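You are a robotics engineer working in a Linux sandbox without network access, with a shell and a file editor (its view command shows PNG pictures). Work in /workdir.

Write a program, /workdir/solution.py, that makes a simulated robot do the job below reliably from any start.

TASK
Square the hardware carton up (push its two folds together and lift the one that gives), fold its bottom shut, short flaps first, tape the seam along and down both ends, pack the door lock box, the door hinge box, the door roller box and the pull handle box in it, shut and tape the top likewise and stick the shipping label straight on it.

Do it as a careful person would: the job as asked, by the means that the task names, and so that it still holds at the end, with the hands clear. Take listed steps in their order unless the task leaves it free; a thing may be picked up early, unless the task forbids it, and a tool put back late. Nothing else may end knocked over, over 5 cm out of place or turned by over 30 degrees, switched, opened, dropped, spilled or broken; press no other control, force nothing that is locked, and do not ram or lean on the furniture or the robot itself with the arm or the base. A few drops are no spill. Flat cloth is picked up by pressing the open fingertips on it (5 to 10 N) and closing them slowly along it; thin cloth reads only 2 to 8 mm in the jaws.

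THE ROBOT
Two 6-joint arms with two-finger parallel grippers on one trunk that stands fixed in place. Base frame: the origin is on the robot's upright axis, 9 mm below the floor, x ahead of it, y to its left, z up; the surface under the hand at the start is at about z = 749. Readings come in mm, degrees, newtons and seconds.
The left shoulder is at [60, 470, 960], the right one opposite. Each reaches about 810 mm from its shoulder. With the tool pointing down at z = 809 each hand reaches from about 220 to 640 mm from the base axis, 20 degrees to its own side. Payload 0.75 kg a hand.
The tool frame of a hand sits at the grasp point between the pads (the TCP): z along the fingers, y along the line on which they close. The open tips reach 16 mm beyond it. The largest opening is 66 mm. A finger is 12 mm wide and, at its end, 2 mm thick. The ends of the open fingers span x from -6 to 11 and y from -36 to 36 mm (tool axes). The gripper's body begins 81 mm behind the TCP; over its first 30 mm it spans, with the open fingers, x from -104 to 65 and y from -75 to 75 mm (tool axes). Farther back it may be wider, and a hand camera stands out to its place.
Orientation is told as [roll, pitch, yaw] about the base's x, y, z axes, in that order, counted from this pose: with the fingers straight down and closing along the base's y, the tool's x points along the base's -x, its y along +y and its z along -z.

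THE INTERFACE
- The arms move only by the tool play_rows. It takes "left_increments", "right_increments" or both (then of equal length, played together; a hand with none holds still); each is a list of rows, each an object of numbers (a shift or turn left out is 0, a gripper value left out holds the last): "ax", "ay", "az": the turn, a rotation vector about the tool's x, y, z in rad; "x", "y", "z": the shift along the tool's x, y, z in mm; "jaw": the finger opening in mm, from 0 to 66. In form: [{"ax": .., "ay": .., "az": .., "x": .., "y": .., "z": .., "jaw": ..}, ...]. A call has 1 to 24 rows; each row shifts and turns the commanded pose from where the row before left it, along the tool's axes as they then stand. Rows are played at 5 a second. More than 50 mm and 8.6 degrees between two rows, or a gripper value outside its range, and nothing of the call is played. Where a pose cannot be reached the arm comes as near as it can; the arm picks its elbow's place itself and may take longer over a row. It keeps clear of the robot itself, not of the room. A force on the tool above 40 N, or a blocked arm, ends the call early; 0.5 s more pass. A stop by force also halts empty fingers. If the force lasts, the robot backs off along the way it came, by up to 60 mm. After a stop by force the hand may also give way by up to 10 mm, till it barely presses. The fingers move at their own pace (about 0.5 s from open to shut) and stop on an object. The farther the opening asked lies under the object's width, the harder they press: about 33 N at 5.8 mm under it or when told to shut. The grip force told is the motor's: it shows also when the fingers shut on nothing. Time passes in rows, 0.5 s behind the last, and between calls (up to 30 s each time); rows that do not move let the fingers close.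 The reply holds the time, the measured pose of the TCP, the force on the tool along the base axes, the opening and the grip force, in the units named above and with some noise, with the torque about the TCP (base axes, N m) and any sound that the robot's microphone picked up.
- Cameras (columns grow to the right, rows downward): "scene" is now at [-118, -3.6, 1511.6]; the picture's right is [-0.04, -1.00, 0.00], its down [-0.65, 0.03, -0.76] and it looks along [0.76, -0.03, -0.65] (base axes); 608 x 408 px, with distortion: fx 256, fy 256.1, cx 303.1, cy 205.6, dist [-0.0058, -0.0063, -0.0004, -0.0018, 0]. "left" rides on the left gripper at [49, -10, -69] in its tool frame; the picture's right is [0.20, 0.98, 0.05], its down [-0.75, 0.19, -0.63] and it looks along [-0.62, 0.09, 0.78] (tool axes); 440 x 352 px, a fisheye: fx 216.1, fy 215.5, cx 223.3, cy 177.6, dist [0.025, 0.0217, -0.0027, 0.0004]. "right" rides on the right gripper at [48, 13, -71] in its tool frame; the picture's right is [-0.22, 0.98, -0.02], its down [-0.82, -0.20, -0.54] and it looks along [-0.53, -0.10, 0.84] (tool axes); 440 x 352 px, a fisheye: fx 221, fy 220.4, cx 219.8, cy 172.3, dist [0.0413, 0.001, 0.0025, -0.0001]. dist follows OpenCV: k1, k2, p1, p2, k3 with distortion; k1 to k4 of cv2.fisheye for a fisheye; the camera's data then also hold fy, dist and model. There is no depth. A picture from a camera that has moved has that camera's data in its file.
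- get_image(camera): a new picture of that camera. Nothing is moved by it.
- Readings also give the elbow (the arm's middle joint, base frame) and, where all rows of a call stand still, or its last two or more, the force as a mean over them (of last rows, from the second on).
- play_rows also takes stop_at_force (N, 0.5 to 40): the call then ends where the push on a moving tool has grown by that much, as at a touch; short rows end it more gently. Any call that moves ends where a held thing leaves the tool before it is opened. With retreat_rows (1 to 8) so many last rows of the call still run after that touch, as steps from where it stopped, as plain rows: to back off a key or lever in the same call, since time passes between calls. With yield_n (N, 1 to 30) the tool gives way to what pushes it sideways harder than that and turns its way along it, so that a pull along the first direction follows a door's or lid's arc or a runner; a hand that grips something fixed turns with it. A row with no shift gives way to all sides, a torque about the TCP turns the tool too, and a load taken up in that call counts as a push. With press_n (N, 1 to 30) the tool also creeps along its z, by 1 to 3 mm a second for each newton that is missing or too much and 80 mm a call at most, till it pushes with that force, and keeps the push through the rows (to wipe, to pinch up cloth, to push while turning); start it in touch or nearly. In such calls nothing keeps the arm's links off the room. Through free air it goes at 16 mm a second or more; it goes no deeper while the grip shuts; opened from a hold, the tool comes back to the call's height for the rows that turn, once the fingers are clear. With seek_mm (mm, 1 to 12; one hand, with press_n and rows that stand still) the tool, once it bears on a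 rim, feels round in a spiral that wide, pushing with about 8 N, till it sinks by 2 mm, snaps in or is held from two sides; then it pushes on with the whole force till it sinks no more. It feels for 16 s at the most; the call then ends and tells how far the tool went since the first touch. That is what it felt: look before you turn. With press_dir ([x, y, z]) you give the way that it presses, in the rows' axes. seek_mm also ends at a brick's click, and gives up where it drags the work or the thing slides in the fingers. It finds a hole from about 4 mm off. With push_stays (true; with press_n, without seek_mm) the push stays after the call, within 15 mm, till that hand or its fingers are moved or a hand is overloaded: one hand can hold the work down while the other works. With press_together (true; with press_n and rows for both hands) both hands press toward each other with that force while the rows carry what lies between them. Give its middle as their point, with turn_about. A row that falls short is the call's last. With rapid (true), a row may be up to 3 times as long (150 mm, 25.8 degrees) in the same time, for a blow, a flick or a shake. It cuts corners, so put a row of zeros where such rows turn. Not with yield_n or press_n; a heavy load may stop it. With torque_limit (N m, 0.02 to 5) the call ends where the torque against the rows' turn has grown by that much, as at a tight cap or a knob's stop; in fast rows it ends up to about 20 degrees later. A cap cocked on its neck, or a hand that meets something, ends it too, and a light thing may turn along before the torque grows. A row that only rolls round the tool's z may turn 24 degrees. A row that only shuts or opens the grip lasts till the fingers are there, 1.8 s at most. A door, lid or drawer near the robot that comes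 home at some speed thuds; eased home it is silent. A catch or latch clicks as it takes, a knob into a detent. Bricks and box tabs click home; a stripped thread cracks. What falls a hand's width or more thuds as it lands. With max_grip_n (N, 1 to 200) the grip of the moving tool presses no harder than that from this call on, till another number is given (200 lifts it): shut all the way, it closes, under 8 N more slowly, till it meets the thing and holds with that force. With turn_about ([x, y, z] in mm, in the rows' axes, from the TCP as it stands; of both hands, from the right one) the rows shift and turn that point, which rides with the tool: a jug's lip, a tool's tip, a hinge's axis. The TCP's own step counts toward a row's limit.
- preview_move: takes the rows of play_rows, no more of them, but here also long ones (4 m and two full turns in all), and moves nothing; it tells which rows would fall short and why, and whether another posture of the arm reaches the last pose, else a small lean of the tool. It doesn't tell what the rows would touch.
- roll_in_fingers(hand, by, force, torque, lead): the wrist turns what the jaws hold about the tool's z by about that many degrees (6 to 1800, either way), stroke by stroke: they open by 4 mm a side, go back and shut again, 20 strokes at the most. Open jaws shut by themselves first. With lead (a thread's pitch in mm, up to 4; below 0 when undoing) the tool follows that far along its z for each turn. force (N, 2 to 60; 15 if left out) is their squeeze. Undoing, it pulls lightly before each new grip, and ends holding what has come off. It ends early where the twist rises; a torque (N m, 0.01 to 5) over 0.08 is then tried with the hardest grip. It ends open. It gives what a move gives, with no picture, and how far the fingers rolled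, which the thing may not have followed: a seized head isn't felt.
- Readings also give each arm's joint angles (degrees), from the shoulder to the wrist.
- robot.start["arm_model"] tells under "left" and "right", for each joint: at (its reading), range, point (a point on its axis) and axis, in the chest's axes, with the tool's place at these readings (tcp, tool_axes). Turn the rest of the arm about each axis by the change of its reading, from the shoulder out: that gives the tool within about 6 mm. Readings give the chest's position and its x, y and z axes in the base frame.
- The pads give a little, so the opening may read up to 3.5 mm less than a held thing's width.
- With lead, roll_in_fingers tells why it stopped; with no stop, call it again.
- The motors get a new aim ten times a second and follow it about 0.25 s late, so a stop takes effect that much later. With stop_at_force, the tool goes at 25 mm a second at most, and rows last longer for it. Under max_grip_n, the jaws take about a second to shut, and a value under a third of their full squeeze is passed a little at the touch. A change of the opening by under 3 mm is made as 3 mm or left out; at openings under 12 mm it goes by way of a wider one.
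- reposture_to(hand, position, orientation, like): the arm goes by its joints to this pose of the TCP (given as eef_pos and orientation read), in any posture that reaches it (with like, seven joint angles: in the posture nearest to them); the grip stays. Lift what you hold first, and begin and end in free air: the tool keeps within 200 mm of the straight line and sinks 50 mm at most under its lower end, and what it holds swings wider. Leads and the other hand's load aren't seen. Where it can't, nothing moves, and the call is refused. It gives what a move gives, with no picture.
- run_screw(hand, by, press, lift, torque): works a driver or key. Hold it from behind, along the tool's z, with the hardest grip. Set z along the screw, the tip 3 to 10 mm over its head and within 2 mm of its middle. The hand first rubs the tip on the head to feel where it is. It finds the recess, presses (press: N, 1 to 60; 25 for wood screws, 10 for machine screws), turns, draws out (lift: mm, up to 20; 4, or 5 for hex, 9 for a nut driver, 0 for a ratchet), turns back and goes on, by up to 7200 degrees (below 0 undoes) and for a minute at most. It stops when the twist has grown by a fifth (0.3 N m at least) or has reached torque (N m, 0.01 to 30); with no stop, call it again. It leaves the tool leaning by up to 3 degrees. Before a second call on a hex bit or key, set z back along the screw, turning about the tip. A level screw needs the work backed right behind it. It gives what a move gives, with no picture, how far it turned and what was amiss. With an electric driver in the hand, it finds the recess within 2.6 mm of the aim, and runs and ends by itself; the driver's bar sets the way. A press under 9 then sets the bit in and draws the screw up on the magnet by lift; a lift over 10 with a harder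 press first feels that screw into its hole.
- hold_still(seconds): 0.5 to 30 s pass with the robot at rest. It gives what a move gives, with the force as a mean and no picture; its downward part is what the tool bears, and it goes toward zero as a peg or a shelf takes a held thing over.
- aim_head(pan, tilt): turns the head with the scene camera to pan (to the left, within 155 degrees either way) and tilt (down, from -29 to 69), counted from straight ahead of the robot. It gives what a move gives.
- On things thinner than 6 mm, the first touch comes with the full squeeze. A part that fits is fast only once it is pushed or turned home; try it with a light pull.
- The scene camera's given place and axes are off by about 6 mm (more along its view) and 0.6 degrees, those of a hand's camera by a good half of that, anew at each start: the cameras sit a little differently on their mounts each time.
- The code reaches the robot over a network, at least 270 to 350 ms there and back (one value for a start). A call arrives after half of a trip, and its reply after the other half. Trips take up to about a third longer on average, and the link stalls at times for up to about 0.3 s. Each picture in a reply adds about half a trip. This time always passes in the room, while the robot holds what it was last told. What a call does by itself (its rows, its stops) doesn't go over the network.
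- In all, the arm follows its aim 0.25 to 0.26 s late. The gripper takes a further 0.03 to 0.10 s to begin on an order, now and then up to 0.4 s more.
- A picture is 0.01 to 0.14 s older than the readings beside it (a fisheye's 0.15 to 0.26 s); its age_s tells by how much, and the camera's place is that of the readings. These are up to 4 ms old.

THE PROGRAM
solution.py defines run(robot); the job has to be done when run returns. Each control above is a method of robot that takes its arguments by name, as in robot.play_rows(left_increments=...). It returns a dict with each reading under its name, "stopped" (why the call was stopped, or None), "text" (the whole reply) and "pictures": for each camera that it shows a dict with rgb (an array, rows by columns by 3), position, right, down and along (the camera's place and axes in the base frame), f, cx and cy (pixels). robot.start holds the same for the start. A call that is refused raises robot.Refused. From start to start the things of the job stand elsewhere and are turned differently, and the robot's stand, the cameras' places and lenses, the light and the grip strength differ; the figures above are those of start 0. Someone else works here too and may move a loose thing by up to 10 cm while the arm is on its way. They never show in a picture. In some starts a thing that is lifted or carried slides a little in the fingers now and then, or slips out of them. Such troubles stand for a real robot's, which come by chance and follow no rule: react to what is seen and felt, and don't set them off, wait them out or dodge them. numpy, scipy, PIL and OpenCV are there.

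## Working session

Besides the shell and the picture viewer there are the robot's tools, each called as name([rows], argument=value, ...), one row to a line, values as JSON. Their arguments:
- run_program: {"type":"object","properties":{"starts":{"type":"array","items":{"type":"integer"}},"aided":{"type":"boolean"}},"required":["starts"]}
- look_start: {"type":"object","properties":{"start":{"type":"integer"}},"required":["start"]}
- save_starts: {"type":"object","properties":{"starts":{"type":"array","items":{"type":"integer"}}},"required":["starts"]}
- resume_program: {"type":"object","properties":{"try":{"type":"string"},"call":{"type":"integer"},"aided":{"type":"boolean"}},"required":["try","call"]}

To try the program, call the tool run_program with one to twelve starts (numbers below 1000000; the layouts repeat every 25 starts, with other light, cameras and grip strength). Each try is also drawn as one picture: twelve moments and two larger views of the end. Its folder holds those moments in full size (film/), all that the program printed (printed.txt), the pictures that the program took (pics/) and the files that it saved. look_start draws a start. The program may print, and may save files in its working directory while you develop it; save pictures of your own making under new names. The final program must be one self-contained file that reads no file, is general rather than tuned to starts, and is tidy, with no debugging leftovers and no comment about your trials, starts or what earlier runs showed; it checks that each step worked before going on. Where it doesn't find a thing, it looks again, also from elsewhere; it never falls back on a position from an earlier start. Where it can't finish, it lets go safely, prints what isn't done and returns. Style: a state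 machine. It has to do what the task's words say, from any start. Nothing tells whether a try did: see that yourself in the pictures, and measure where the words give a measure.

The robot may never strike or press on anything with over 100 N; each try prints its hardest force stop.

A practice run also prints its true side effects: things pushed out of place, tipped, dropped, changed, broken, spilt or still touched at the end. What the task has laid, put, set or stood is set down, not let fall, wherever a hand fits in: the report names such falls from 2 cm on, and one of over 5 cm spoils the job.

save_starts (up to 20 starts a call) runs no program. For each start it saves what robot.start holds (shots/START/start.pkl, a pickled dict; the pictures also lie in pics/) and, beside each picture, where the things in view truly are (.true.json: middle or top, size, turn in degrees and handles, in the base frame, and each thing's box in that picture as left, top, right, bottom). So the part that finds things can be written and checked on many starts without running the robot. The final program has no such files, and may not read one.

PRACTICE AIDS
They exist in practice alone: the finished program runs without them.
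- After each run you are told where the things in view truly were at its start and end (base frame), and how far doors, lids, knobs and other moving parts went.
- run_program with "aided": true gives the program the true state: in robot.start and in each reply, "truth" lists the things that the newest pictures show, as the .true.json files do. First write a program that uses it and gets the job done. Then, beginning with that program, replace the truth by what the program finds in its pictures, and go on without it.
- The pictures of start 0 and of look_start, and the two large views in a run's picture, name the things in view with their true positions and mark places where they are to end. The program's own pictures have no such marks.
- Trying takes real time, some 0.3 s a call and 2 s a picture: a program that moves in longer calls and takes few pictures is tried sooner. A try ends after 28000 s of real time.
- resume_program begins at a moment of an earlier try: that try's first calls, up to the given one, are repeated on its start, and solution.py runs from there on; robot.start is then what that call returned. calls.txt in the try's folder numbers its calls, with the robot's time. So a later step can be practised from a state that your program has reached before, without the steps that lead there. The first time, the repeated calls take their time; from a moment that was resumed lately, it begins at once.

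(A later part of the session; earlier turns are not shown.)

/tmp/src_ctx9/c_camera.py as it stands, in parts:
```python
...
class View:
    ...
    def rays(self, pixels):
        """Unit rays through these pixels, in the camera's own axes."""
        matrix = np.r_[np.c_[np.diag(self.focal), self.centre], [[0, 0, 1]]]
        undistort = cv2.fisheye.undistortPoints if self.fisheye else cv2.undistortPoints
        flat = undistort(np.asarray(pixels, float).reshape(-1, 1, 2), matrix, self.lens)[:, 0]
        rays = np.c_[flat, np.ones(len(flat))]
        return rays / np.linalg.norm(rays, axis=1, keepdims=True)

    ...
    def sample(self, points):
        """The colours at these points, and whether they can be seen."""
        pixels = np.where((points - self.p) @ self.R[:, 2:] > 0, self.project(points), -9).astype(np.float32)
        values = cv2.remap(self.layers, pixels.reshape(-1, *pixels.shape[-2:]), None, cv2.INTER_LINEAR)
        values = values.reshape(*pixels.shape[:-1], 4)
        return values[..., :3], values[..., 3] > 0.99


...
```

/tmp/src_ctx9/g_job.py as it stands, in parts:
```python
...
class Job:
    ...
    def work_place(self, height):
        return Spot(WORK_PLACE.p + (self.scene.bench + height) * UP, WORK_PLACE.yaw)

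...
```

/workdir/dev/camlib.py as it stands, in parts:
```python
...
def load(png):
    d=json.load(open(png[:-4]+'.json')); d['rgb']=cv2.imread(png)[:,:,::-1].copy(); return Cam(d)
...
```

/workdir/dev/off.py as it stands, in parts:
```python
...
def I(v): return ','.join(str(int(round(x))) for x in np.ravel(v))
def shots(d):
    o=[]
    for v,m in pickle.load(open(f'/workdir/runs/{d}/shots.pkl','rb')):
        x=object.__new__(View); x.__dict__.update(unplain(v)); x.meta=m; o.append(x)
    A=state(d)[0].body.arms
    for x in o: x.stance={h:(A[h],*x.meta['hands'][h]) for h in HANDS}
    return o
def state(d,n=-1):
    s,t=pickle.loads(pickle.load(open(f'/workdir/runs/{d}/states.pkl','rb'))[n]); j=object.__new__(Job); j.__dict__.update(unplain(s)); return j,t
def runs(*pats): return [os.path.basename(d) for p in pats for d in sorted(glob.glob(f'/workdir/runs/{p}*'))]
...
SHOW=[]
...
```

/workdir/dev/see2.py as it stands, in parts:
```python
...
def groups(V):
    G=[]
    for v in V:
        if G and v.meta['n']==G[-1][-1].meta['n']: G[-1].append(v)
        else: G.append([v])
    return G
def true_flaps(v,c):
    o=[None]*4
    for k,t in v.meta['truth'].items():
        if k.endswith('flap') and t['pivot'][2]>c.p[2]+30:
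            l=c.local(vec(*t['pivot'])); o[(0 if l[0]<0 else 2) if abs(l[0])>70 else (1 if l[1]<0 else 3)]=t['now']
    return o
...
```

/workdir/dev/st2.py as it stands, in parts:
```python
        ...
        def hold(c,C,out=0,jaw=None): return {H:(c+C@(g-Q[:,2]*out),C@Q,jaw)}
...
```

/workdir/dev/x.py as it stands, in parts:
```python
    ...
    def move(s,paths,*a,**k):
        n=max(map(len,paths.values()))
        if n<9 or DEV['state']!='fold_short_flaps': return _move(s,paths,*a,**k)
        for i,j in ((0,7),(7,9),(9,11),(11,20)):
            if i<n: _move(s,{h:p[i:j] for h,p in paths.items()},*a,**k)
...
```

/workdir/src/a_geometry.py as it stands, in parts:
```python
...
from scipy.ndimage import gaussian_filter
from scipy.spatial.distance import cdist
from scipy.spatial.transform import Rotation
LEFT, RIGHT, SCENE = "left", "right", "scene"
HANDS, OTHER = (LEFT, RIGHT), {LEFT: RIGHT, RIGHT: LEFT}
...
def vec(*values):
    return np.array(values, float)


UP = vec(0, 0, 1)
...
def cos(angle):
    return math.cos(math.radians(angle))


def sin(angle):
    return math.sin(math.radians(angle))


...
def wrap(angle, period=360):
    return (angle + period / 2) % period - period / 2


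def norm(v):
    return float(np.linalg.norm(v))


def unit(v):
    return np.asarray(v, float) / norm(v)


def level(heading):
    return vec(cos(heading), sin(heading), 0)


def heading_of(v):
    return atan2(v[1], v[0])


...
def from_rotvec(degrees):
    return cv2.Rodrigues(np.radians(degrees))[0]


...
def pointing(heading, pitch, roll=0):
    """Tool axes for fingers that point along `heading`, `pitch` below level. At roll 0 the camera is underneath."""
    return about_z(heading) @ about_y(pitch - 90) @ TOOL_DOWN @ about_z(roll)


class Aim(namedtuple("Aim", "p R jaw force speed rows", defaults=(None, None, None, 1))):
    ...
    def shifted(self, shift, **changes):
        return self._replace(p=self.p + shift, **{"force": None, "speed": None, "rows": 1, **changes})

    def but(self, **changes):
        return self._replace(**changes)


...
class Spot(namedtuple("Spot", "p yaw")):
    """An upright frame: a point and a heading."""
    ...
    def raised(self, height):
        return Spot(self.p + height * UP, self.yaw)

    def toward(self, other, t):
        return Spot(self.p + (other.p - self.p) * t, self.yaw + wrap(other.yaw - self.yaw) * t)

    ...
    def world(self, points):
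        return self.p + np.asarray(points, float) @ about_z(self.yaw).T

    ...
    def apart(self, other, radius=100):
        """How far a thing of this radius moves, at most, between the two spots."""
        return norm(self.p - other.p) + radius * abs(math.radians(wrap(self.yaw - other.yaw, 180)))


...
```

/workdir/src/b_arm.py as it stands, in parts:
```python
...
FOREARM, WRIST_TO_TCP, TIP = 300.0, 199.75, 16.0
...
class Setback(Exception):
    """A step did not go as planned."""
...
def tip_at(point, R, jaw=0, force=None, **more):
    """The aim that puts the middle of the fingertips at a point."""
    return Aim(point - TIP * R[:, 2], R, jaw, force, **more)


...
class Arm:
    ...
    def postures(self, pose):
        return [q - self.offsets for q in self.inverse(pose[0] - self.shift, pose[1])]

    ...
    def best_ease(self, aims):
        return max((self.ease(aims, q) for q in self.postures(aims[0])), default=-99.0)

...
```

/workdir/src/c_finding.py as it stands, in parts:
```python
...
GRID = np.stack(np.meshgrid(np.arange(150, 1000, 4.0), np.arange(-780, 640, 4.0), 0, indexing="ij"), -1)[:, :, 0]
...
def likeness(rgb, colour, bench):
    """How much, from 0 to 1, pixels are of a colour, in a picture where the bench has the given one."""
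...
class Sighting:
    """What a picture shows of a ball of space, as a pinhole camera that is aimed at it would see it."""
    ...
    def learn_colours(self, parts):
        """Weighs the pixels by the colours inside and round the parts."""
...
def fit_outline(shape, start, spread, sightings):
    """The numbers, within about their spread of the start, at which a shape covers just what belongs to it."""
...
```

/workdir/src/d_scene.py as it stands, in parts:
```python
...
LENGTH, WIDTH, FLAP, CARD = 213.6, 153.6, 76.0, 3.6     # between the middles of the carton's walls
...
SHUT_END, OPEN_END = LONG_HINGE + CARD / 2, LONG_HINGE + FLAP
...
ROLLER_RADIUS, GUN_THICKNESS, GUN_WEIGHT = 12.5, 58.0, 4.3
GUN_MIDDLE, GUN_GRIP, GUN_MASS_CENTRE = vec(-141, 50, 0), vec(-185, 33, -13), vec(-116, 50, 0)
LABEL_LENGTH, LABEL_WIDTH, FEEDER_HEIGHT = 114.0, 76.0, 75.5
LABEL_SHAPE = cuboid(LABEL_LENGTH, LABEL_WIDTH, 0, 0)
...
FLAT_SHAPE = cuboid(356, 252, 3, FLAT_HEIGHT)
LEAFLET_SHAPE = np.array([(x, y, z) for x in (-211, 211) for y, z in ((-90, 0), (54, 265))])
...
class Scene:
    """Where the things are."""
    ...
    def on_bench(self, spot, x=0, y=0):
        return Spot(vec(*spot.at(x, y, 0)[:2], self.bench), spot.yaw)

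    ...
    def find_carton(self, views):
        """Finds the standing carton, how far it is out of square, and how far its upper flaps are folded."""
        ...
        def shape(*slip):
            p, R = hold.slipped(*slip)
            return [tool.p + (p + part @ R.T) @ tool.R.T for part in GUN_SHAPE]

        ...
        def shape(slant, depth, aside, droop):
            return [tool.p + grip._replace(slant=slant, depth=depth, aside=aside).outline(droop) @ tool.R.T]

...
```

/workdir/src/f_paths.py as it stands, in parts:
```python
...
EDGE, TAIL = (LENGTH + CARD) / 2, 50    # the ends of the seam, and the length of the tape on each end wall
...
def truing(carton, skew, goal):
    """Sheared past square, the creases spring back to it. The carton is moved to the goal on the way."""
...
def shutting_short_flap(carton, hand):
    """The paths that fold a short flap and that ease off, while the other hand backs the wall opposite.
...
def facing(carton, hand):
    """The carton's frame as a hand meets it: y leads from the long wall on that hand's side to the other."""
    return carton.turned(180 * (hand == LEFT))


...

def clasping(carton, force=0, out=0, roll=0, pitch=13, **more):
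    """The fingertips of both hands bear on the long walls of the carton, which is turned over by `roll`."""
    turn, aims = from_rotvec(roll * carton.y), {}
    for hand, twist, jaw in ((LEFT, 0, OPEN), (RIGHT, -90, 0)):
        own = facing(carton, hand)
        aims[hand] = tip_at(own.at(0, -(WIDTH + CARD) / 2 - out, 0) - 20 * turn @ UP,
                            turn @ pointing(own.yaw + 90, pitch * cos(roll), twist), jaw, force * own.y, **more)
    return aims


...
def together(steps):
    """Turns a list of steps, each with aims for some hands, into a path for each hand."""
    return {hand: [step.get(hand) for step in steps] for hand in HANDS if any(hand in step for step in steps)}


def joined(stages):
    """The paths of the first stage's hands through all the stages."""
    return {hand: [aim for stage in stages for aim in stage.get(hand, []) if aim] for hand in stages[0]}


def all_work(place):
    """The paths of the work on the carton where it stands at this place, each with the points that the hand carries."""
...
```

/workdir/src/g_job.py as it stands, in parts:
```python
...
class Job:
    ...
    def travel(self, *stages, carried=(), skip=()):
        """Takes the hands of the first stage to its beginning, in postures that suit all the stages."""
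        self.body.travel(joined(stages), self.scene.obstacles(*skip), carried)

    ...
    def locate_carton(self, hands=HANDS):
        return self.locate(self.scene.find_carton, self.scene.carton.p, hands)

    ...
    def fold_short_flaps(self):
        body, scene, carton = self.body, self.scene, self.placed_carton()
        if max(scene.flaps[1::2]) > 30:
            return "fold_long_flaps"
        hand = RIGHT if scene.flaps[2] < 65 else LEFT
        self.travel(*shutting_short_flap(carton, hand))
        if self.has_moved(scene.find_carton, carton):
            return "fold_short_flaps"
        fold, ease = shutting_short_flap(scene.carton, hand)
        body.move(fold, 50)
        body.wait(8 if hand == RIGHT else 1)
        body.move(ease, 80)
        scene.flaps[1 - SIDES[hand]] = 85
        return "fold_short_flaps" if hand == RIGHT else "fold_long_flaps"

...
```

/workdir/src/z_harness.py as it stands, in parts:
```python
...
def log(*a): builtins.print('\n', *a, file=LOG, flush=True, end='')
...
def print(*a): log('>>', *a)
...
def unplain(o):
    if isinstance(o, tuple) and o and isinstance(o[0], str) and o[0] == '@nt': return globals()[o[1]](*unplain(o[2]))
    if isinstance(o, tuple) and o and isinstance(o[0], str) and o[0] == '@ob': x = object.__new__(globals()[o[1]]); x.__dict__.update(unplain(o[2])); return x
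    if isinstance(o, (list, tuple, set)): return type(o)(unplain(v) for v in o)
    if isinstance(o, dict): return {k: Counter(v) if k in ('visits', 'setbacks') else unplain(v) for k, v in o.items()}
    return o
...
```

View /workdir/v/a.png

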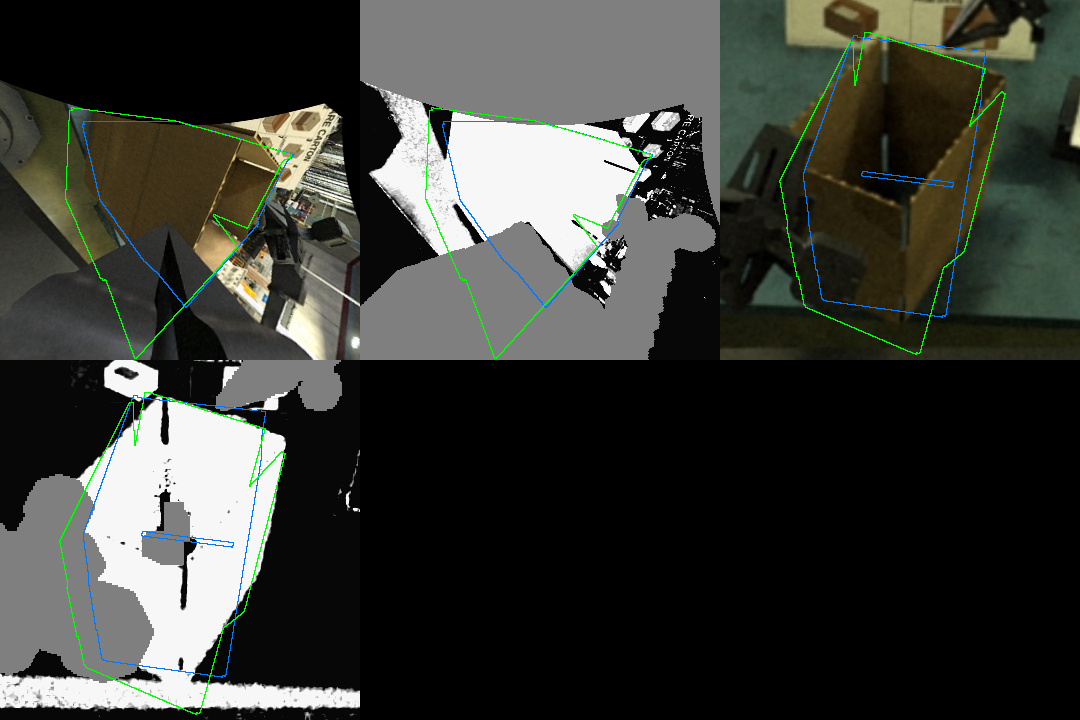

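```bash
cd /workdir && sed -n 80,130p dev/off.py; cat > /tmp/a.py <<'E'
exec(open('/workdir/dev/off.py').read())
j,t=state('105_start25',180); c=j.scene.carton; print(c,j.work_place)
f,e=shutting_short_flap(c,LEFT); A=j.body.arms[RIGHT]
for a in f[RIGHT][:3]+e[RIGHT]: print(I(a.p),[I(q) for q in A.postures(a)], round(norm(a.p-WRIST_TO_TCP*a.R[:,2]-A.shoulder-A.shift)))
f,e=shutting_short_flap(c,RIGHT)
for a in f[RIGHT]+e[RIGHT]: print(I(a.p),[I(q) for q in A.postures(a)][:1], round(norm(a.p-WRIST_TO_TCP*a.R[:,2]-A.shoulder-A.shift)))
print(A.offsets,A.shift)
E
python3 /tmp/a.py; ./rg 105_start28 340 396 230 | cut -c1-200
```

```text
def trace(arm,P,k=0):
    q=arm.postures(P[0])[k]; o=[]
    for a,b in zip(P[:1]+P,P):
        for t in np.linspace(0,1,12):
            n=Arm.nearest(arm.postures(blend(a,b,t)),q); q=q if n is None else n
        o+=[f"{norm(b.p-200*b.R[:,2]-arm.shoulder):.0f}:{I(q[3:])}"]
    return ' '.join(o)

def survey_views(r):
    V=[v for v in shots(r) if v.meta['state']=='calibrate']; T=V[-1].meta['truth']
    c,R,_=[v.meta['carton'] for v in V if v.meta['carton']][-1]; b=T['door lock box']['foot_top_z'][0]
    return V,T,Spot(vec(*c[:2],b),heading_of(R[:,0]))

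SHOW=[]
def show_fits(ev=True):
    g=globals(); _f=g['fit_outline']
    def f(shape,start,spread,S):
        r=_f(shape,start,spread,S); SHOW.append([])
        for s in S:
            im=s.rgb.astype(np.uint8).copy(); e=np.dstack([(127+120*s.evidence).astype(np.uint8)]*3)
            for p,c in ((start,(0,120,255)),(r,(0,255,0))):
                m=cv2.morphologyEx(s.cover(shape(*p)),cv2.MORPH_GRADIENT,np.ones((2,2)))>0; im[m]=c; e[m]=c
            SHOW[-1]+=[im,e] if ev else [im]
        return r
    g['fit_outline']=f
Spot(p=array([351.1,  20.2, 876.4]), yaw=np.float64(-23.19)) Spot(p=array([344. ,  25. , 749.9]), yaw=-28)
490,-29,989 [] 608
479,-24,921 ['31,61,36,61,88,-64', '31,61,36,-119,-87,116'] 591
466,-19,921 ['32,58,42,61,85,-66', '32,58,42,-119,-85,114'] 583
479,-24,921 ['31,61,36,61,88,-64', '31,61,36,-119,-87,116'] 591
490,-29,989 [] 608
490,-29,989 [] 608
479,-24,969 ['31,60,30,61,91,-57'] 598
466,-19,969 ['32,56,38,61,88,-60'] 589
459,-14,968 ['34,51,43,54,84,-54'] 583
458,-10,963 ['36,50,42,46,82,-46'] 584
459,-8,955 ['38,51,38,37,83,-38'] 589
461,-8,947 ['41,54,31,28,87,-30'] 597
456,-7,942 ['43,54,28,20,89,-25'] 599
453,-6,936 ['46,59,18,12,95,-20'] 605
452,-6,930 ['48,55,26,6,90,-19'] 600
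447,-4,922 ['49,55,27,3,89,-17'] 600
445,-3,914 ['50,57,27,3,90,-17'] 600
446,-3,908 ['50,56,28,3,88,-17'] 599
445,-3,914 ['50,57,27,3,90,-17'] 600
448,-5,925 ['49,55,28,3,89,-18'] 599
453,-6,936 ['46,59,18,12,95,-20'] 605
453,-6,956 [] 610
439,-7,1029 ['34,49,40,61,88,-54'] 586
[-0.5 -0.1  0.3  1.5 -0.1 -0.4] [ 1.5 -1.3  0.7]
--- 105_start28
#343 |l 270,53,843 e4,0,1 |r 462,-35,837 e10,1,22 f-1,-2,20 C 374,-13,797 y145 w89 lt=147 [lock 372,30,768 y145 t4] [roller 337,-30,797 y144 t4] [handle 373,30,798 y146 t4] G158,-59,49 a-80 R146,-124,
#344 |l 270,53,843 e4,0,1 |r 463,-35,837 e10,1,23 f4,1,22 lt=149 G158,-58,48 a-80 R146,-124,-22
#346 |l 244,67,910 |r 438,-29,944 C 384,-19,797 y145 w89 lt=91 [lock 381,25,768 y145 t4] [roller 348,-36,796 y144 t4] [handle 383,24,798 y146 t4]
== fold_short_flaps @346 t=775
#347 |l 268,141,975 |r 269,-148,972 (slr156) {carton 2,-1 1° s0 1,-29,85,-26}
#351 |l 456,88,920 e2,-1,3 f-14,6,3 |r 256,-204,983 e3,-2,-2
#352 |l 459,86,820 e1,-1,3 f-14,5,4 |r 256,-204,983 e3,-2,-2
#354 |r 313,-128,816
#355 |l 431,106,818 e3,2,1 f-12,4,6 |r 290,-111,816 e-2,3,-1 C 382,-21,797 y148 w89 [lock 377,23,768 y148 t4] [roller 346,-39,796 y146 t4] [handle 379,23,798 y149 t4]
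#356 |l 275,142,1016 |r 290,-115,960 ft=-25
#357 |l 276,135,973 |r 290,-115,960
#359 |r 273,-151,972 (slr159) {carton 1,-1 1° s0 2,-25,85,-26}
#363 |l 448,90,919 f-13,5,2 |r 266,-213,987
#364 |l 451,88,819 f-12,6,5 |r 266,-213,987
#366 |r 316,-132,818
#367 |l 429,105,818 |r 291,-113,817
#368 |l 261,157,1066 |r 289,-116,959
#369 |l 276,133,972 |r 289,-116,959
#371 |r 272,-152,973 (slr162) {carton 1,-1 1° s0 2,-25,85,-26}
#375 |l 447,92,918 f-13,5,2 |r 267,-214,989
#376 |l 450,91,819 f-13,5,4 |r 267,-214,989
#378 |r 316,-134,816 e-1,-3,-1
#379 |l 430,105,819 f-11,4,5 |r 289,-112,815 e-3,2,-2
#380 |l 275,142,1016 |r 289,-116,959
#381 |l 275,135,973 |r 289,-116,959
#383 |r 273,-152,973 (slr165) {carton 2,-1 1° s0 1,-25,90,-25}
#387 |l 269,53,910 |r 511,-76,901 (slr168) {carton -1,0 1° s0 1,-24,85,-26}
#391 |l 329,18,836 e-1,4,-3 |r 484,-61,831 e-1,0,-3 rt=104
#393 |l 331,15,844 |r 505,-72,898 e-1,1,-4 rt=94
== fold_long_flaps @393 t=886
#394 |r 283,-160,972 (sr171) {carton 0,1 1° s0 85,-26,85,-25}
```

```bash
cd /workdir && sed -n 1,30p src/a_geometry.py && ./ed src/c_finding.py <<'E'
        self.rgb, self.known = view.sample(view.p + 100 * (across @ self.R[:, :2].T + along))
=>
        self.rays = across @ self.R[:, :2].T + along
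        self.rgb, self.known = view.sample(view.p + 100 * self.rays)
====
    def weigh(self, belongs):
        self.evidence = ((2 * belongs - 1) * self.known).astype(np.float32)
=>
    def ground(self, height):
        """Where the pixels' rays meet a level plane."""
        return self.view.p + self.rays * (height - self.view.p[2]) / np.minimum(self.rays[..., 2:], -0.01)

    def weigh(self, belongs, trust=1):
        self.evidence = (np.minimum(2 * belongs - 1, trust) * self.known).astype(np.float32)
====
    """The numbers, within about their spread of the start, at which a shape covers just what belongs to it."""
=>
    """The numbers, within about their spread of the start, at which a shape covers just what belongs to it, and how well."""
====
    return start + change * spread
DEBUG = []
=>
    return start + change * spread, best
E
./ed d <<'E'
    def inside_edge(self, point):
        """How far a point lies within the bench's edge."""
        return cv2.pointPolygonTest(self.bench_outline, point[:2].tolist(), True)
=>
    def inside_edge(self, points):
        """How far points lie within the bench's edge."""
        return -(points[..., :2] @ self.bench_edges[:, :2].T + self.bench_edges[:, 2]).max(-1)
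====
        self.bench = self.bench_outline = None
=>
        self.bench = self.bench_edges = None
====
        DEBUG.append((name, round(float(score), 2)))
        if score
=>
        if score
====
    def fit(self, shape, start, spread, views, colour=None):
...
    def survey(self, views):
=>
    def fit(self, shape, starts, spread, views, colour=None):
        """Fits a shape to the pictures: to a given colour, or else to the colours that it has in each picture.

        Of several starts, the first is the likeliest. The room beyond the bench may have any colour, so it counts less.
        """
        points = np.vstack([part for start in starts for part in shape(*start)])
        centre = (points.min(0) + points.max(0)) / 2
        sightings = [Sighting(view, centre, 25 + np.linalg.norm(points - centre, axis=1).max()) for view in views]
        for _ in range(1 if colour else 2):
            for sighting in sightings:
                if colour:
                    sighting.weigh(likeness(sighting.rgb, colour, self.bench_colours[sighting.view.camera]),
                                   np.where(self.inside_edge(sighting.ground(self.bench)) > -15, 1, 0.25))
                else:
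                    sighting.learn_colours(shape(*starts[0]))
            fits, merits = zip(*(fit_outline(shape, start, spread, sightings) for start in starts))
            starts = [fits[np.argmax(merits * 0.98 ** np.arange(len(fits)))]]
        cover, evidence = np.array([(sighting.cover(shape(*starts[0])), sighting.evidence) for sighting in sightings]).swapaxes(0, 1)
        self.agreement = (cover * evidence > 0).sum() / (1 + (evidence > 0).sum() + (cover * evidence < 0).sum())
        return starts[0]

    def settle(self, shape, spots, views, colour=None, rise=0, more=(), spread=()):
        """Fits an upright shape. Returns its spot, which may be higher or lower by `rise`, and its other numbers."""
        points = np.vstack(shape(*more))
        middle = (points.min(0) + points.max(0)) / 2

        def placed(x, y, z, yaw, *numbers):
            return [Spot(vec(x, y, z), yaw).world(part - middle) for part in shape(*numbers)]

        starts = [(*spot.world(middle), spot.yaw, *more) for spot in spots]
        x, y, z, yaw, *numbers = self.fit(placed, starts, (5, 5, rise, 3, *spread), views, colour)
        return Spot(Spot(vec(x, y, z), yaw).world(-middle), yaw), *numbers

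    def survey(self, views):
====
        self.bench_outline = cv2.convexHull(GRID[np.isin(areas, ahead), :2].astype(np.float32))
=>
        self.bench_edges = ConvexHull(GRID[np.isin(areas, ahead), :2]).equations
====
[FLAT_SHAPE], spot, views
=>
[FLAT_SHAPE], [spot], views
====
lying_shape, spot, views
=>
lying_shape, [self.tube, spot], views
====
lower), spot.raised(height), views, "card",
=>
lower), [self.on_bench(start).raised(height) for start in (self.carton, spot)],
====
            more=[self.skew * loose
=>
            views, "card", more=[self.skew * loose
====
[LEAFLET_SHAPE], spot, views
=>
[LEAFLET_SHAPE], [spot], views
====
size[2])], spot.raised(base), views
=>
size[2])], [spot.raised(base)], views
====
spot.raised(GUN_THICKNESS / 2), views
=>
[spot.raised(GUN_THICKNESS / 2)], views
====
shape, (0, 0, 0), (4, 1, 3)
=>
shape, [(0, 0, 0)], (4, 1, 3)
====
spot.raised(FEEDER_HEIGHT), views
=>
[spot.raised(FEEDER_HEIGHT)], views
====
shape, (grip.slant, grip.depth, grip.aside, 5), 
=>
shape, [(grip.slant, grip.depth, grip.aside, 5)], 
====
[LABEL_SHAPE], spot.raised(height), views
=>
[LABEL_SHAPE], [spot.raised(height)], views
E
sed -i 's/^from scipy.spatial.distance import cdist/from scipy.spatial import ConvexHull\nfrom scipy.spatial.distance import cdist/' src/a_geometry.py
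./ed dev/off.py <<'E'
j.__dict__.update(unplain(s)); return j,t
=>
j.__dict__.update(unplain(s))
    if getattr(j.scene,'bench_outline',None) is not None: j.scene.bench_edges=ConvexHull(j.scene.bench_outline[:,0]).equations
    return j,t
====
        r=_f(shape,start,spread,S); SHOW
=>
        r,m0=_f(shape,start,spread,S); SHOW
====
        return r
    g['fit_outline']
=>
        return r,m0
    g['fit_outline']
E
./ed z <<'E'
job.scene.__dict__ = {**Scene().__dict__, **job.scene.__dict__}
=>
job.scene.__dict__ = {**Scene().__dict__, **job.scene.__dict__}
        if getattr(job.scene, 'bench_outline', None) is not None: job.scene.bench_edges = ConvexHull(job.scene.bench_outline[:, 0]).equations
E
sed -i 's/,DEBUG)/)/' dev/see4.py; python3 dev/see4.py 105_start26 114 62
cat > dev/see5.py <<'E'
"""regression of find_carton over runs"""
exec(open('/workdir/dev/off.py').read())
exec(open('/workdir/dev/see2.py').read().split("if __name__")[0].split('\n',1)[1])
rng=np.random.default_rng(0); N=0; E=[]
off=float(os.environ.get('OFF',6))
for r in runs(*sys.argv[1:]):
    s=state(r)[0].scene
    for i,g in enumerate(groups(shots(r))):
        m=g[-1].meta
        if m['state']=='calibrate' or len(g)<2 or not m['carton'] or m['state'] in('take_gun','tape','put_gun_back','take_label') or (m['state']=='pack' and g[-1].camera==LEFT): continue
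        c,R,a=m['carton']
        if abs(R[2,1])<.99 or a<60: continue
        C=Spot(c,wrap(heading_of(R[:,0])+90,180)-90); sk=wrap(heading_of(R[:,0]*cos(a)+R[:,2]*sin(a))-C.yaw-90,180); tf=true_flaps(g[-1],C)
        s.upright=c[2]<830; s.skew=0; s.flaps=[30*round((f or 0)/30) for f in tf]; s.carton=Spot(C.p+off*level(rng.uniform(0,360)),C.yaw+rng.uniform(-4,4)); t0=time.time()
        try: k=s.find_carton(g)
        except Setback as e: print(r,m['state'],m['n'],e); continue
        E.append((norm(k.p-C.p),abs(k.yaw-C.yaw),time.time()-t0))
        if norm(k.p-C.p)>7 or abs(k.yaw-C.yaw)>2.7 or abs(s.skew-sk)>5: print(r,m['n'],str(m['state'])[:9],''.join(v.camera[0] for v in g),I(k.p-C.p),f"{k.yaw-C.yaw:.1f}° sk{sk:.0f}{s.skew-sk:+.1f}",' '.join(f"{-99 if a is None else a:.0f}/{b:.0f}" for a,b in zip(tf or [],s.flaps)))
E=np.array(E); print(len(E),E.mean(0),np.percentile(E,95,axis=0))
E
(python3 dev/see5.py 105_start25 105_start26 105_start28 > /tmp/o1 &  OFF=70 python3 dev/see5.py 105_start26 105_start37 > /tmp/o2; wait; cat /tmp/o1 /tmp/o2)
```

```text
"""Squares up a carton, tapes its bottom, packs four boxes, tapes the top and labels it.

The robot first calibrates its joints and cameras from its own pictures. Things are then found by fitting their
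outlines to the pictures, and a state machine (class Job) does the work step by step, checking each step.
Units are mm, degrees and newtons, in the base frame.
"""
import contextlib
import copy
import functools
import itertools
import math
from collections import Counter, namedtuple

import cv2
import numpy as np
from scipy.ndimage import gaussian_filter
from scipy.spatial.distance import cdist
from scipy.spatial.transform import Rotation

LEFT, RIGHT, SCENE = "left", "right", "scene"
HANDS, OTHER = (LEFT, RIGHT), {LEFT: RIGHT, RIGHT: LEFT}


# ---------------------------------------------------------------------------------------------------- geometry

def vec(*values):
    return np.array(values, float)


UP = vec(0, 0, 1)
{'left': array([ 91.5, 114.9, 112.1], dtype=float32), 'right': array([ 97.8, 122.1, 106.7], dtype=float32), 'scene': array([66.7, 89.9, 74.1], dtype=float32)}
Spot(p=array([370.3, -11.3, 872.9]), yaw=np.float64(-31.82)) 4.62 [np.float64(3.4799999999999986), np.float64(2.759999999999999), np.float64(3.0), np.float64(0.7199999999999998)] 0.703728528228949
105_start28 152 fold_shor slr 3,-2,0 1.2° sk3-7.5 0/3 0/-1 -0/-1 0/0
64 [2.1 0.6 0.5] [4.2 1.2 0.7]
105_start26 122 fold_shor slr -17,-2,0 2.6° sk6-10.8 -0/17 0/12 -0/-10 -0/-9
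105_start26 130 fold_shor slr 5,-7,0 0.8° sk6-1.9 -0/-2 0/5 0/7 -0/-1
105_start26 138 fold_shor slr 8,-7,0 1.2° sk4-5.4 -0/0 0/3 1/9 -0/0
105_start37 257 spread_fl slr 8,-3,0 0.4° sk3-2.6 0/-4 1/5 0/8 -1/3
105_start37 317 fold_shor slr 3,13,0 0.5° sk3-2.6 0/0 -29/-42 0/0 -27/-11
43 [3.6 1.  0.6] [10.9  1.8  0.8]
```

```bash
cd /workdir && cat > /tmp/a.py <<'E'
exec(open('/workdir/dev/off.py').read())
j,t=state('105_start25',180)
names='true turn spread raise low1 low2 low3 low4 sL sR long sL2 sR2 long2 tape tape2'.split()
print(' '*14+' '.join(f"{n:>15}" for n in names[:4]+names[8:]))
for x,y,w in ((360,-5,-32),(344,25,-28),(380,-5,-32),(360,20,-32),(360,-30,-32),(340,-5,-32),(360,-5,-22),(360,-5,-42)):
    o=[]
    for paths,_ in all_work(Spot(vec(x,y,745),w)):
        P=joined([paths]); o.append(' '.join(f"{max(norm(a.p-200*a.R[:,2]-j.body.arms[h].shoulder) for a in P[h]):3.0f}/{j.body.arms[h].best_ease(P[h]):<3.0f}" if h in P else ' '*7 for h in HANDS))
    print(f"{x} {y:4} {w:4}",' '.join(o[:4]+o[8:]))
E
python3 /tmp/a.py
```

```text
                         true            turn          spread           raise              sL              sR            long             sL2             sR2           long2            tape           tape2
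360   -5  -32 531/45  561/27  520/16  281/22  555/27  466/24  518/33  346/24  421/23  550/15  343/23  559/20  431/32  390/34  439/32  561/22  368/27  578/22  432/42  395/28          540/15          560/28 
344   25  -28 501/48  578/22  472/22  299/26  517/34  483/25  472/41  364/25  395/24  570/10  324/28  578/15  388/37  409/33  414/35  580/17  354/32  597/7   389/41  414/27          547/17          566/27 
380   -5  -32 541/42  573/24  538/13  293/25  569/24  478/26  536/29  360/26  429/22  568/11  348/21  574/16  446/31  404/34  447/29  579/18  371/25  593/11  447/40  410/28          537/18          557/29 
360   20  -32 514/47  577/22  510/17  302/27  540/28  483/22  508/35  363/22  399/21  561/12  319/22  576/16  415/34  407/32  418/30  572/19  346/26  595/9   416/44  412/25          565/16          583/18 
360  -30  -32 548/39  546/29  531/14  262/18  572/25  449/26  530/30  329/27  444/25  540/17  367/24  543/22  447/30  373/35  461/33  551/24  390/28  563/28  449/40  379/31          516/16          537/27 
340   -5  -32 521/46  550/29  502/18  271/20  542/30  454/22  501/36  332/23  414/24  532/18  339/25  545/23  416/34  375/34  432/34  543/26  365/29  565/29  417/42  381/27          544/14          563/26 
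360   -5  -22 527/45  577/21  469/23  291/25  534/35  482/36  473/41  372/36  440/32  600/1   379/33  600/3   405/35  415/33  458/42  610/-99 405/38  610/-99 406/32  422/36          497/19          539/31 
360   -5  -42 538/44  547/31  575/5   288/25  578/16  454/11  569/22  329/12  408/12  498/23  316/13  539/25  460/29  371/29  426/19  510/32  340/14  555/30  462/38  376/21          604/-8          619/-99
```

```bash
cd /workdir && ./ed b <<'E'
OPEN = 66

=>
REACH = 596                                             # from the shoulder to the wrist
OPEN = 66

Load = namedtuple("Load", "weight centre tip")          # a held thing, with its middle and its working end in the tool frame

====
        self.load = None                # weight of the held thing and its centre in the tool frame
        self.jaw = OPEN
        self.q = self.sent = self.wrench = self.trend = None
=>
        self.jaw = OPEN
        self.q = self.sent = self.wrench = self.trend = self.load = None
====
    def ease(self, aims, q):
=>
    def within_reach(self, aim):
        """The aim, leaned about the tool's working end as far as it takes for the wrist to get there."""
        end = self.load.tip if self.load else TIP * UP
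        point, lever = aim.p + aim.R @ end, aim.R @ (end + WRIST_TO_TCP * UP)
        outward = point - self.shift - self.shoulder
        for lean in np.arange(0, 14, 0.5):
            turn = from_rotvec(lean * unit(np.cross(lever, outward)))
            if norm(outward - turn @ lever) < REACH:
                break
        return aim.but(p=point - turn @ aim.R @ end, R=turn @ aim.R)

    def ease(self, aims, q):
====
            weight, centre = self.load
=>
            weight, centre, _ = self.load
E
./ed e <<'E'
            legs = {hand: aim for hand, aim in zip(paths, aims) if aim}
=>
            legs = {hand: self.arms[hand].within_reach(aim) for hand, aim in zip(paths, aims) if aim}
====
        paths = {hand: [aim for aim in aims if aim] for hand, aims in paths.items()}
=>
        paths = {hand: [self.arms[hand].within_reach(aim) for aim in aims] for hand, aims in paths.items()}
E
./ed f <<'E'
def shifting(carton, goal):
...
def turning_over(
=>
def shifting(carton, goal, weight):
    """Both hands clasp the carton and slide it to the goal."""
    grip, stops = 4 + weight / 2, [clasping(carton.toward(goal, t), roll=180, pitch=20) for t in (0, 0.5, 1)]

    def clasp(stop, force=0, out=0, drag=0, **more):
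        return {hand: aim.shifted(-out * level(heading_of(aim.R[:, 2])), force=force * level(heading_of(aim.R[:, 2]))
                                  + drag * weight * (unit(stops[2][hand].p - stops[0][hand].p) + UP), **more)
                for hand, aim in stops[stop].items()}

    return together([clasp(0, out=40), clasp(0, out=12), clasp(0, speed=30), clasp(0, grip, rows=4),
                     *(clasp(stop, grip, drag=0.12, speed=40, rows=2) for stop in (0, 1, 2, 2)), clasp(2, rows=3), clasp(2, out=40)])


def turning_over(
E
./ed g <<'E'
    def placed_carton(self):
...
    def has_moved(
=>
    def placed_carton(self, leeway=30, skew=9):
        """Finds the carton, and brings it to the work place and into square if it is further off than that."""
        scene = self.scene
        for attempt in range(4):
            carton = self.locate_carton()
            goal = self.work_place.raised(carton.p[2] - scene.bench)
            if carton.apart(goal) < leeway + 4 * attempt and abs(scene.skew) < skew + attempt:
                return carton
            if scene.upright or max(scene.flaps[1::2]) > 30:
                paths = shifting(carton, goal, CARTON_WEIGHT + BOX_WEIGHT * len(self.packed))
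            else:
                paths = truing(carton, scene.skew, goal)
            self.travel(paths)
            if not self.has_moved(scene.find_carton, carton):
                self.body.move(paths)
                scene.carton, scene.skew = goal, 0
        raise Setback("the carton does not stay square at its place")

    def has_moved(
====
        scene, carton, goal = self.scene, self.locate_carton(), self.work_place.raised(OPEN_END)
...
    # ---- shutting
=>
        self.placed_carton(18, 5)
        self.steps_done = 1
        return "fold_short_flaps"

    # ---- shutting
====
.load = BOX_WEIGHT, TIP * UP
=>
.load = Load(BOX_WEIGHT, TIP * UP, TIP * UP)
====
.load = GUN_WEIGHT, self.hold.p + self.hold.R @ GUN_MASS_CENTRE
=>
.load = Load(GUN_WEIGHT, self.hold.p + self.hold.R @ GUN_MASS_CENTRE, self.hold.p)
====
        carton, goal = self.locate_carton(), self.work_place.raised(SHUT_END)
=>
        carton, goal = self.placed_carton(45), self.work_place.raised(SHUT_END)
E
./ed d <<'E'
STACK_X, BOX_WEIGHT = -30, 3.5
=>
STACK_X, BOX_WEIGHT, CARTON_WEIGHT = -30, 3.5, 1.0
E
grep -n "def unit" -A3 src/a_geometry.py; ./mk away && python3 dev/dl.py 0,1 2>&1 | tail -8
```

```text
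55:def unit(v):
56-    return np.asarray(v, float) / norm(v)
57-
58-
0 344,25 -28 ['430,60,-134'] slide5 park2 pack4 (40, 46, 90) 0 {} [] 27s
1 360,-5 -32 ['470,0,-110'] slide1 park1 pack4 (25, 38, 90) 0 {'tape': [0, 11, 68]} [] 5s
```

```bash
cd /workdir && sed -i 's|return np.asarray(v, float) / norm(v)|return np.asarray(v, float) / max(norm(v), 1e-9)|' src/a_geometry.py && ./mk resume=105_start28:346 until=fold_long_flaps away
```

```text
(no output)
```

resume_program(try="105_start28", call=346, aided=true)

```text
start 28: the program ran to its end; ended at 1007 s after 126 calls; force stops 0; side effects: none; picture: runs/106_start28/film.png
truly, at the start (base frame, mm): hardware carton middle [505.0, 159.0, 746.0], turned -84.0 degrees; door lock box middle [404.0, 428.0, 761.0], turned 166.0 degrees; hardware carton inside top [460.0, 154.0, 823.0], turned -84.0 degrees; door hinge box middle [318.0, 133.0, 759.0], turned -104.0 degrees; door roller box middle [641.0, 407.0, 762.0], turned 114.0 degrees; pull handle box middle [534.0, 424.0, 758.0], turned 147.0 degrees; shipping label middle [601.0, -153.0, 820.0], turned -100.0 degrees; hardware carton back bottom flap middle [433.0, 0.0, 756.0], turned to 0.0 degrees (shut 90.0, open 0.0); hardware carton back wall middle [521.0, 10.0, 756.0], turned to 178.0 degrees (shut 90.0, open 0.0); hardware carton front bottom flap middle [416.0, 149.0, 746.0], turned to 0.0 degrees (shut 90.0, open 0.0); hardware carton left bottom flap middle [417.0, 179.0, 753.0], turned to 0.0 degrees (shut 90.0, open 0.0); hardware carton left wall middle [501.0, 188.0, 753.0], turned to 2.0 degrees (shut 90.0, open 0.0); hardware carton back top flap middle [609.0, 19.0, 756.0], turned to 0.0 degrees (shut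 90.0, open 0.0); hardware carton left top flap middle [586.0, 198.0, 753.0], turned to 0.0 degrees (shut 90.0, open 0.0); label feeder middle [626.0, -158.0, 782.0], turned -100.0 degrees; red tape gun middle [432.0, -348.0, 774.0], turned 50.0 degrees
truly, at the end (base frame, mm): hardware carton middle [356.0, -80.0, 797.0], turned 153.0 degrees; hardware carton inside top [391.0, -12.0, 753.0], turned 153.0 degrees; shipping label middle [601.0, -153.0, 820.0], turned -100.0 degrees; red tape gun middle [433.0, -343.0, 774.0], turned 48.0 degrees; hardware carton front top flap middle [349.0, -93.0, 883.0], turned to -22.8 degrees (shut 90.0, open 0.0); hardware carton back top flap middle [432.0, 73.0, 882.0], turned to -26.8 degrees (shut 90.0, open 0.0); hardware carton left top flap middle [451.0, -43.0, 843.0], turned to 90.6 degrees (shut 90.0, open 0.0); hardware carton back wall middle [424.0, 58.0, 797.0], turned to 90.8 degrees (shut 90.0, open 0.0)
truly, parts that move: hardware carton back bottom flap turns from 90 (shut) to 0 (open) degrees: 0 at the start, -0.9 to 90.3 on the way, 90 at the end; hardware carton back wall turns from 90 (shut) to 0 (open) degrees: 178 at the start, 45 to 178 on the way, 90.8 at the end; hardware carton front bottom flap turns from 90 (shut) to 0 (open) degrees: 0 at the start, 0 to 90.3 on the way, 90 at the end; hardware carton left bottom flap turns from 90 (shut) to 0 (open) degrees: 0 at the start, 0 to 107.1 on the way, 89.7 at the end; hardware carton left wall turns from 90 (shut) to 0 (open) degrees: 2 at the start, 2 to 135 on the way, 89.2 at the end; hardware carton back top flap turns from 90 (shut) to 0 (open) degrees: 0 at the start, -50 to 5.9 on the way, -26.8 at the end; hardware carton left top flap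 turns from 90 (shut) to 0 (open) degrees: 0 at the start, 0 to 149.3 on the way, 90.6 at the end; hardware carton front top flap turns from 90 (shut) to 0 (open) degrees: -29 at the start, -29 to -22.8 on the way, -22.8 at the end
```

```bash
cd /workdir && ./rg 106_start28 346 400 230 | cut -c1-200 | head -30; ./sv 106_start28 3,4,5 3 1
```

```text
--- 106_start28
== fold_short_flaps @346 t=775
#347 |l 269,140,975 |r 269,-147,973 C 384,-19,797 y145 w89 bb=90 fb=90 lb=90 bt=-27 lt=91 ft=-29 (slr0) {carton 2,-2 1° s0 1,-29,64,-26}
#351 |l 451,79,919 e2,0,2 f-12,6,3 |r 256,-198,984
#352 |l 455,76,819 e2,-1,2 f-15,7,4 |r 256,-198,984
#354 |r 319,-120,815 e1,-2,-2 (slr3) {carton 0,0 1° s0 1,-28,63,-26}
#358 |l 430,47,817 e7,-49,0 dq15 |r 338,-85,814 e40,21,-3 dq8 STOP row 11 (l) blocked
#359 |l 431,47,818
#360 |l 455,77,838 e4,-2,8
#361 |l 469,99,900 e1,-2,9
#362 |l 415,120,964 e3,-1,9 f13,-5,-3
#364 |r 339,-85,814
#365 |r 340,-84,847 e1,1,4
#366 |r 325,-107,911 e2,1,7 ft=-24
#367 |r 307,-133,979 e2,-1,8
== fold_short_flaps @368 t=813
#369 |l 286,127,997 |r 305,-130,964
#370 |l 288,123,972 |r 305,-130,964
#372 |r 284,-157,974 (slr6) {carton 1,-1 1° s0 3,-22,62,-26}
#376 |l 448,83,918 f-13,5,2 |r 271,-206,984 e4,-1,-1
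#377 |l 453,81,819 f-14,5,4 |r 271,-206,984 e4,-1,-1
#379 |r 321,-118,816 (slr9) {carton 1,0 1° s0 3,-22,61,-26}
#383 |l 429,50,816 e7,-46,-1 dq12 |r 339,-83,814 e42,23,-3 dq9 STOP row 11 (l) blocked
#384 |l 431,49,818
#385 |l 453,80,837 e3,-2,8
#386 |l 466,104,897 e1,-1,7
#387 |l 413,124,962 e2,0,8 f13,-4,-1
#389 |r 341,-84,814
#390 |r 342,-82,848 e2,0,5 C 387,-15,797 y148 w89 [roller 352,-35,796 y147 t4]
#391 |r 327,-107,911 e3,0,7
```

View /workdir/v/a.png

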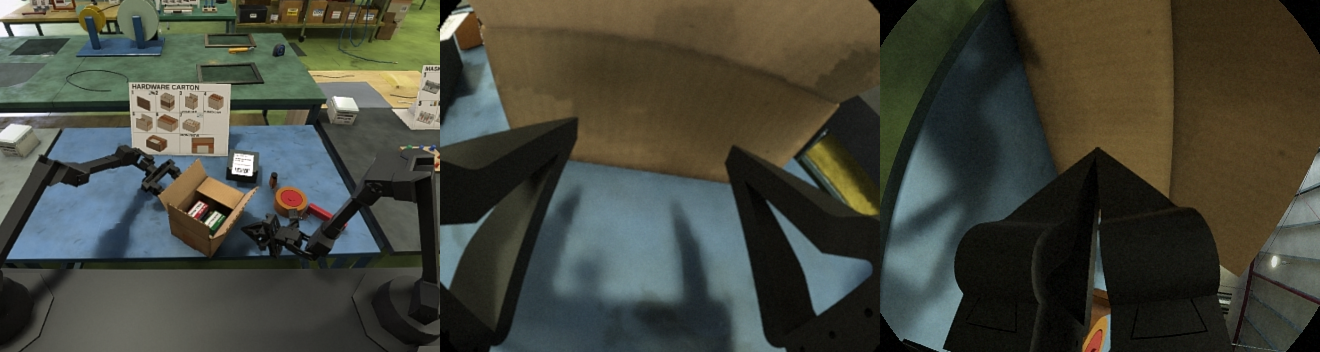

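```bash
cd /workdir && sed -i 's|grip, stops = 4 + weight / 2,|grip, stops = 4 + weight / 5,|' src/f_paths.py && sed -i 's|scene.flaps\[2\] < 65|scene.flaps[2] < 45|' src/g_job.py && ./mk resume=105_start28:346 until=fold_long_flaps,fold_short_flaps away
```

```text
(no output)
```

resume_program(try="105_start28", call=346, aided=true)

```text
start 28: the program ran to its end; ended at 833 s after 27 calls; force stops 0; side effects: hp carton right top is still touched; picture: runs/107_start28/film.png
truly, at the start (base frame, mm): hardware carton middle [505.0, 159.0, 746.0], turned -84.0 degrees; door lock box middle [404.0, 428.0, 761.0], turned 166.0 degrees; hardware carton inside top [460.0, 154.0, 823.0], turned -84.0 degrees; door hinge box middle [318.0, 133.0, 759.0], turned -104.0 degrees; door roller box middle [641.0, 407.0, 762.0], turned 114.0 degrees; pull handle box middle [534.0, 424.0, 758.0], turned 147.0 degrees; shipping label middle [601.0, -153.0, 820.0], turned -100.0 degrees; hardware carton back bottom flap middle [433.0, 0.0, 756.0], turned to 0.0 degrees (shut 90.0, open 0.0); hardware carton back wall middle [521.0, 10.0, 756.0], turned to 178.0 degrees (shut 90.0, open 0.0); hardware carton front bottom flap middle [416.0, 149.0, 746.0], turned to 0.0 degrees (shut 90.0, open 0.0); hardware carton left bottom flap middle [417.0, 179.0, 753.0], turned to 0.0 degrees (shut 90.0, open 0.0); hardware carton left wall middle [501.0, 188.0, 753.0], turned to 2.0 degrees (shut 90.0, open 0.0); hardware carton back top flap middle [609.0, 19.0, 756.0], turned to 0.0 degrees (shut 90.0, open 0.0); hardware carton left top flap middle [586.0, 198.0, 753.0], turned to 0.0 degrees (shut 90.0, open 0.0); label feeder middle [626.0,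 -158.0, 782.0], turned -100.0 degrees; red tape gun middle [432.0, -348.0, 774.0], turned 50.0 degrees
truly, at the end (base frame, mm): hardware carton middle [339.0, -84.0, 797.0], turned 147.0 degrees; door roller box middle [344.0, -38.0, 796.0], turned 146.0 degrees; pull handle box middle [378.0, 23.0, 798.0], turned 148.0 degrees; shipping label middle [601.0, -153.0, 820.0], turned -100.0 degrees; hardware carton right top flap middle [322.0, 18.0, 841.0], turned to 94.7 degrees (shut 90.0, open 0.0); hardware carton right wall middle [290.0, 39.0, 797.0], turned to 89.2 degrees (shut 90.0, open 0.0); hardware carton left top flap middle [437.0, -57.0, 843.0], turned to 90.8 degrees (shut 90.0, open 0.0); hardware carton back top flap middle [430.0, 60.0, 882.0], turned to -26.9 degrees (shut 90.0, open 0.0); hardware carton back wall middle [421.0, 46.0, 797.0], turned to 90.8 degrees (shut 90.0, open 0.0); hardware carton left wall middle [470.0, -77.0, 797.0], turned to 89.2 degrees (shut 90.0, open 0.0); hardware carton front top flap middle [329.0, -100.0, 881.0], turned to -29.0 degrees (shut 90.0, open 0.0); label feeder middle [626.0, -158.0, 782.0], turned -100.0 degrees; red tape gun middle [433.0, -343.0, 774.0], turned 48.0 degrees; leaflet middle [830.0, 99.0, 877.0], turned -92.0 degrees
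truly, parts that move: hardware carton back bottom flap turns from 90 (shut) to 0 (open) degrees: 0 at the start, 0 to 90.1 on the way, 90 at the end; hardware carton back wall turns from 90 (shut) to 0 (open) degrees: 178 at the start, 90.8 to 178 on the way, 90.8 at the end; hardware carton front bottom flap turns from 90 (shut) to 0 (open) degrees: 0 at the start, 0 to 90.1 on the way, 90 at the end; hardware carton left bottom flap turns from 90 (shut) to 0 (open) degrees: 0 at the start, 0 to 89.7 on the way, 89.7 at the end; hardware carton left wall turns from 90 (shut) to 0 (open) degrees: 2 at the start, 2 to 89.2 on the way, 89.2 at the end; hardware carton back top flap turns from 90 (shut) to 0 (open) degrees: 0 at the start, -26.9 to 0 on the way, -26.9 at the end; hardware carton left top flap turns from 90 (shut) to 0 (open) degrees: 0 at the start, 0 to 90.8 on the way, 90.8 at the end; hardware carton right top flap turns from 90 (shut) to 0 (open) degrees: -0 at the start, -0 to 106.2 on the way, 94.7 at the end
```

```bash
cd /workdir && ./rg 107_start28 346 400 230 | cut -c1-150 | head -24
```

```text
--- 107_start28
== fold_short_flaps @346 t=775
#347 |l 268,141,975 |r 269,-148,972 C 384,-18,797 y145 w89 fb=90 rb=90 bt=-27 ft=-29 lt=91 (slr0) {carton 2,-2 0° s0 1,-29,64,-26}
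#351 |l 450,79,919 f-14,7,2 |r 257,-198,983 e3,-2,-2 bb=90 lb=90
#352 |l 455,76,819 e2,-1,2 f-15,7,4 |r 257,-198,983 e3,-2,-2
#354 |r 318,-120,814 e-1,-2,-3 (slr3) {carton 1,-1 1° s0 1,-28,63,-26}
#358 |l 427,97,819 e4,2,2 f-12,4,4 |r 294,-104,816 e-3,2,-1 [lock 377,23,768 y147 t4] [roller 346,-39,796 y146 t4] [handle 379,23,798 y148 t4]
#359 |l 269,146,1017 |r 250,-187,966
#360 |l 268,139,972 |r 250,-187,966
#362 |r 268,-150,972 (slr6) {carton 2,-1 1° s0 2,-29,63,-26}
#366 |l 271,54,909 |r 508,-82,902 (slr9) {carton -2,0 1° s0 -3,-29,68,-26}
#370 |l 328,18,835 e-1,3,-4 |r 482,-64,830 e-1,-1,-4 f12,5,-6 C 380,-19,797 y147 w89 rt=105
#372 |l 331,16,842 |r 503,-77,899 e-2,-1,-3 rt=95
== fold_long_flaps @372 t=829
== end t=829 cpu=3
```

```bash
cd /workdir && ./ed f <<'E'
def shifting(carton, goal, weight):
...
def turning_over(
=>
def shifting(carton, goal, weight):
    """The open fingers of both hands straddle opposite corners of the carton and slide it to the goal."""
    def straddling(hand, t, out=0, force=0, drag=0, **more):
        own = facing(carton.toward(goal, t), hand)
        inward = level(own.yaw + 135)
        return tip_at(own.at(EDGE, -(WIDTH + CARD) / 2, 20) + (22 - out) * inward, pointing(own.yaw + 135, 35), 48,
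                      force * inward + drag, **more)

    paths = {}
    for hand in HANDS:
        at = functools.partial(straddling, hand)
        pull = 0.2 * weight * unit(at(1).p - at(0).p)
        paths[hand] = [at(0, 60), at(0, 12), at(0, speed=30), at(0, 0, 4, rows=3), at(0, 0, 4, pull, rows=2),
                       *(at(t, 0, 4, pull, speed=40, rows=2) for t in (0.5, 1, 1)), at(1, rows=3), at(1, 60)]
    return paths


def turning_over(
E
sed -i 's/^def clasping(carton, force=0, out=0, roll=0, pitch=13/def clasping(carton, force=0, out=0, roll=0, pitch=13/' src/f_paths.py
cat > dev/x.py <<'E'
def extra(job):
    home = job.work_place
    for d, w in (((0, 0, 0), 0), ((50, 70, 0), 20), ((0, 0, 0), 0), ((-20, -60, 0), -15), ((0, 0, 0), 0)):
        job.work_place = Spot(home.p + d, home.yaw + w); log('goal', job.work_place)
        job.placed_carton(15)
E
./mk resume=105_start28:346 extra=x away
```

```text
(no output)
```

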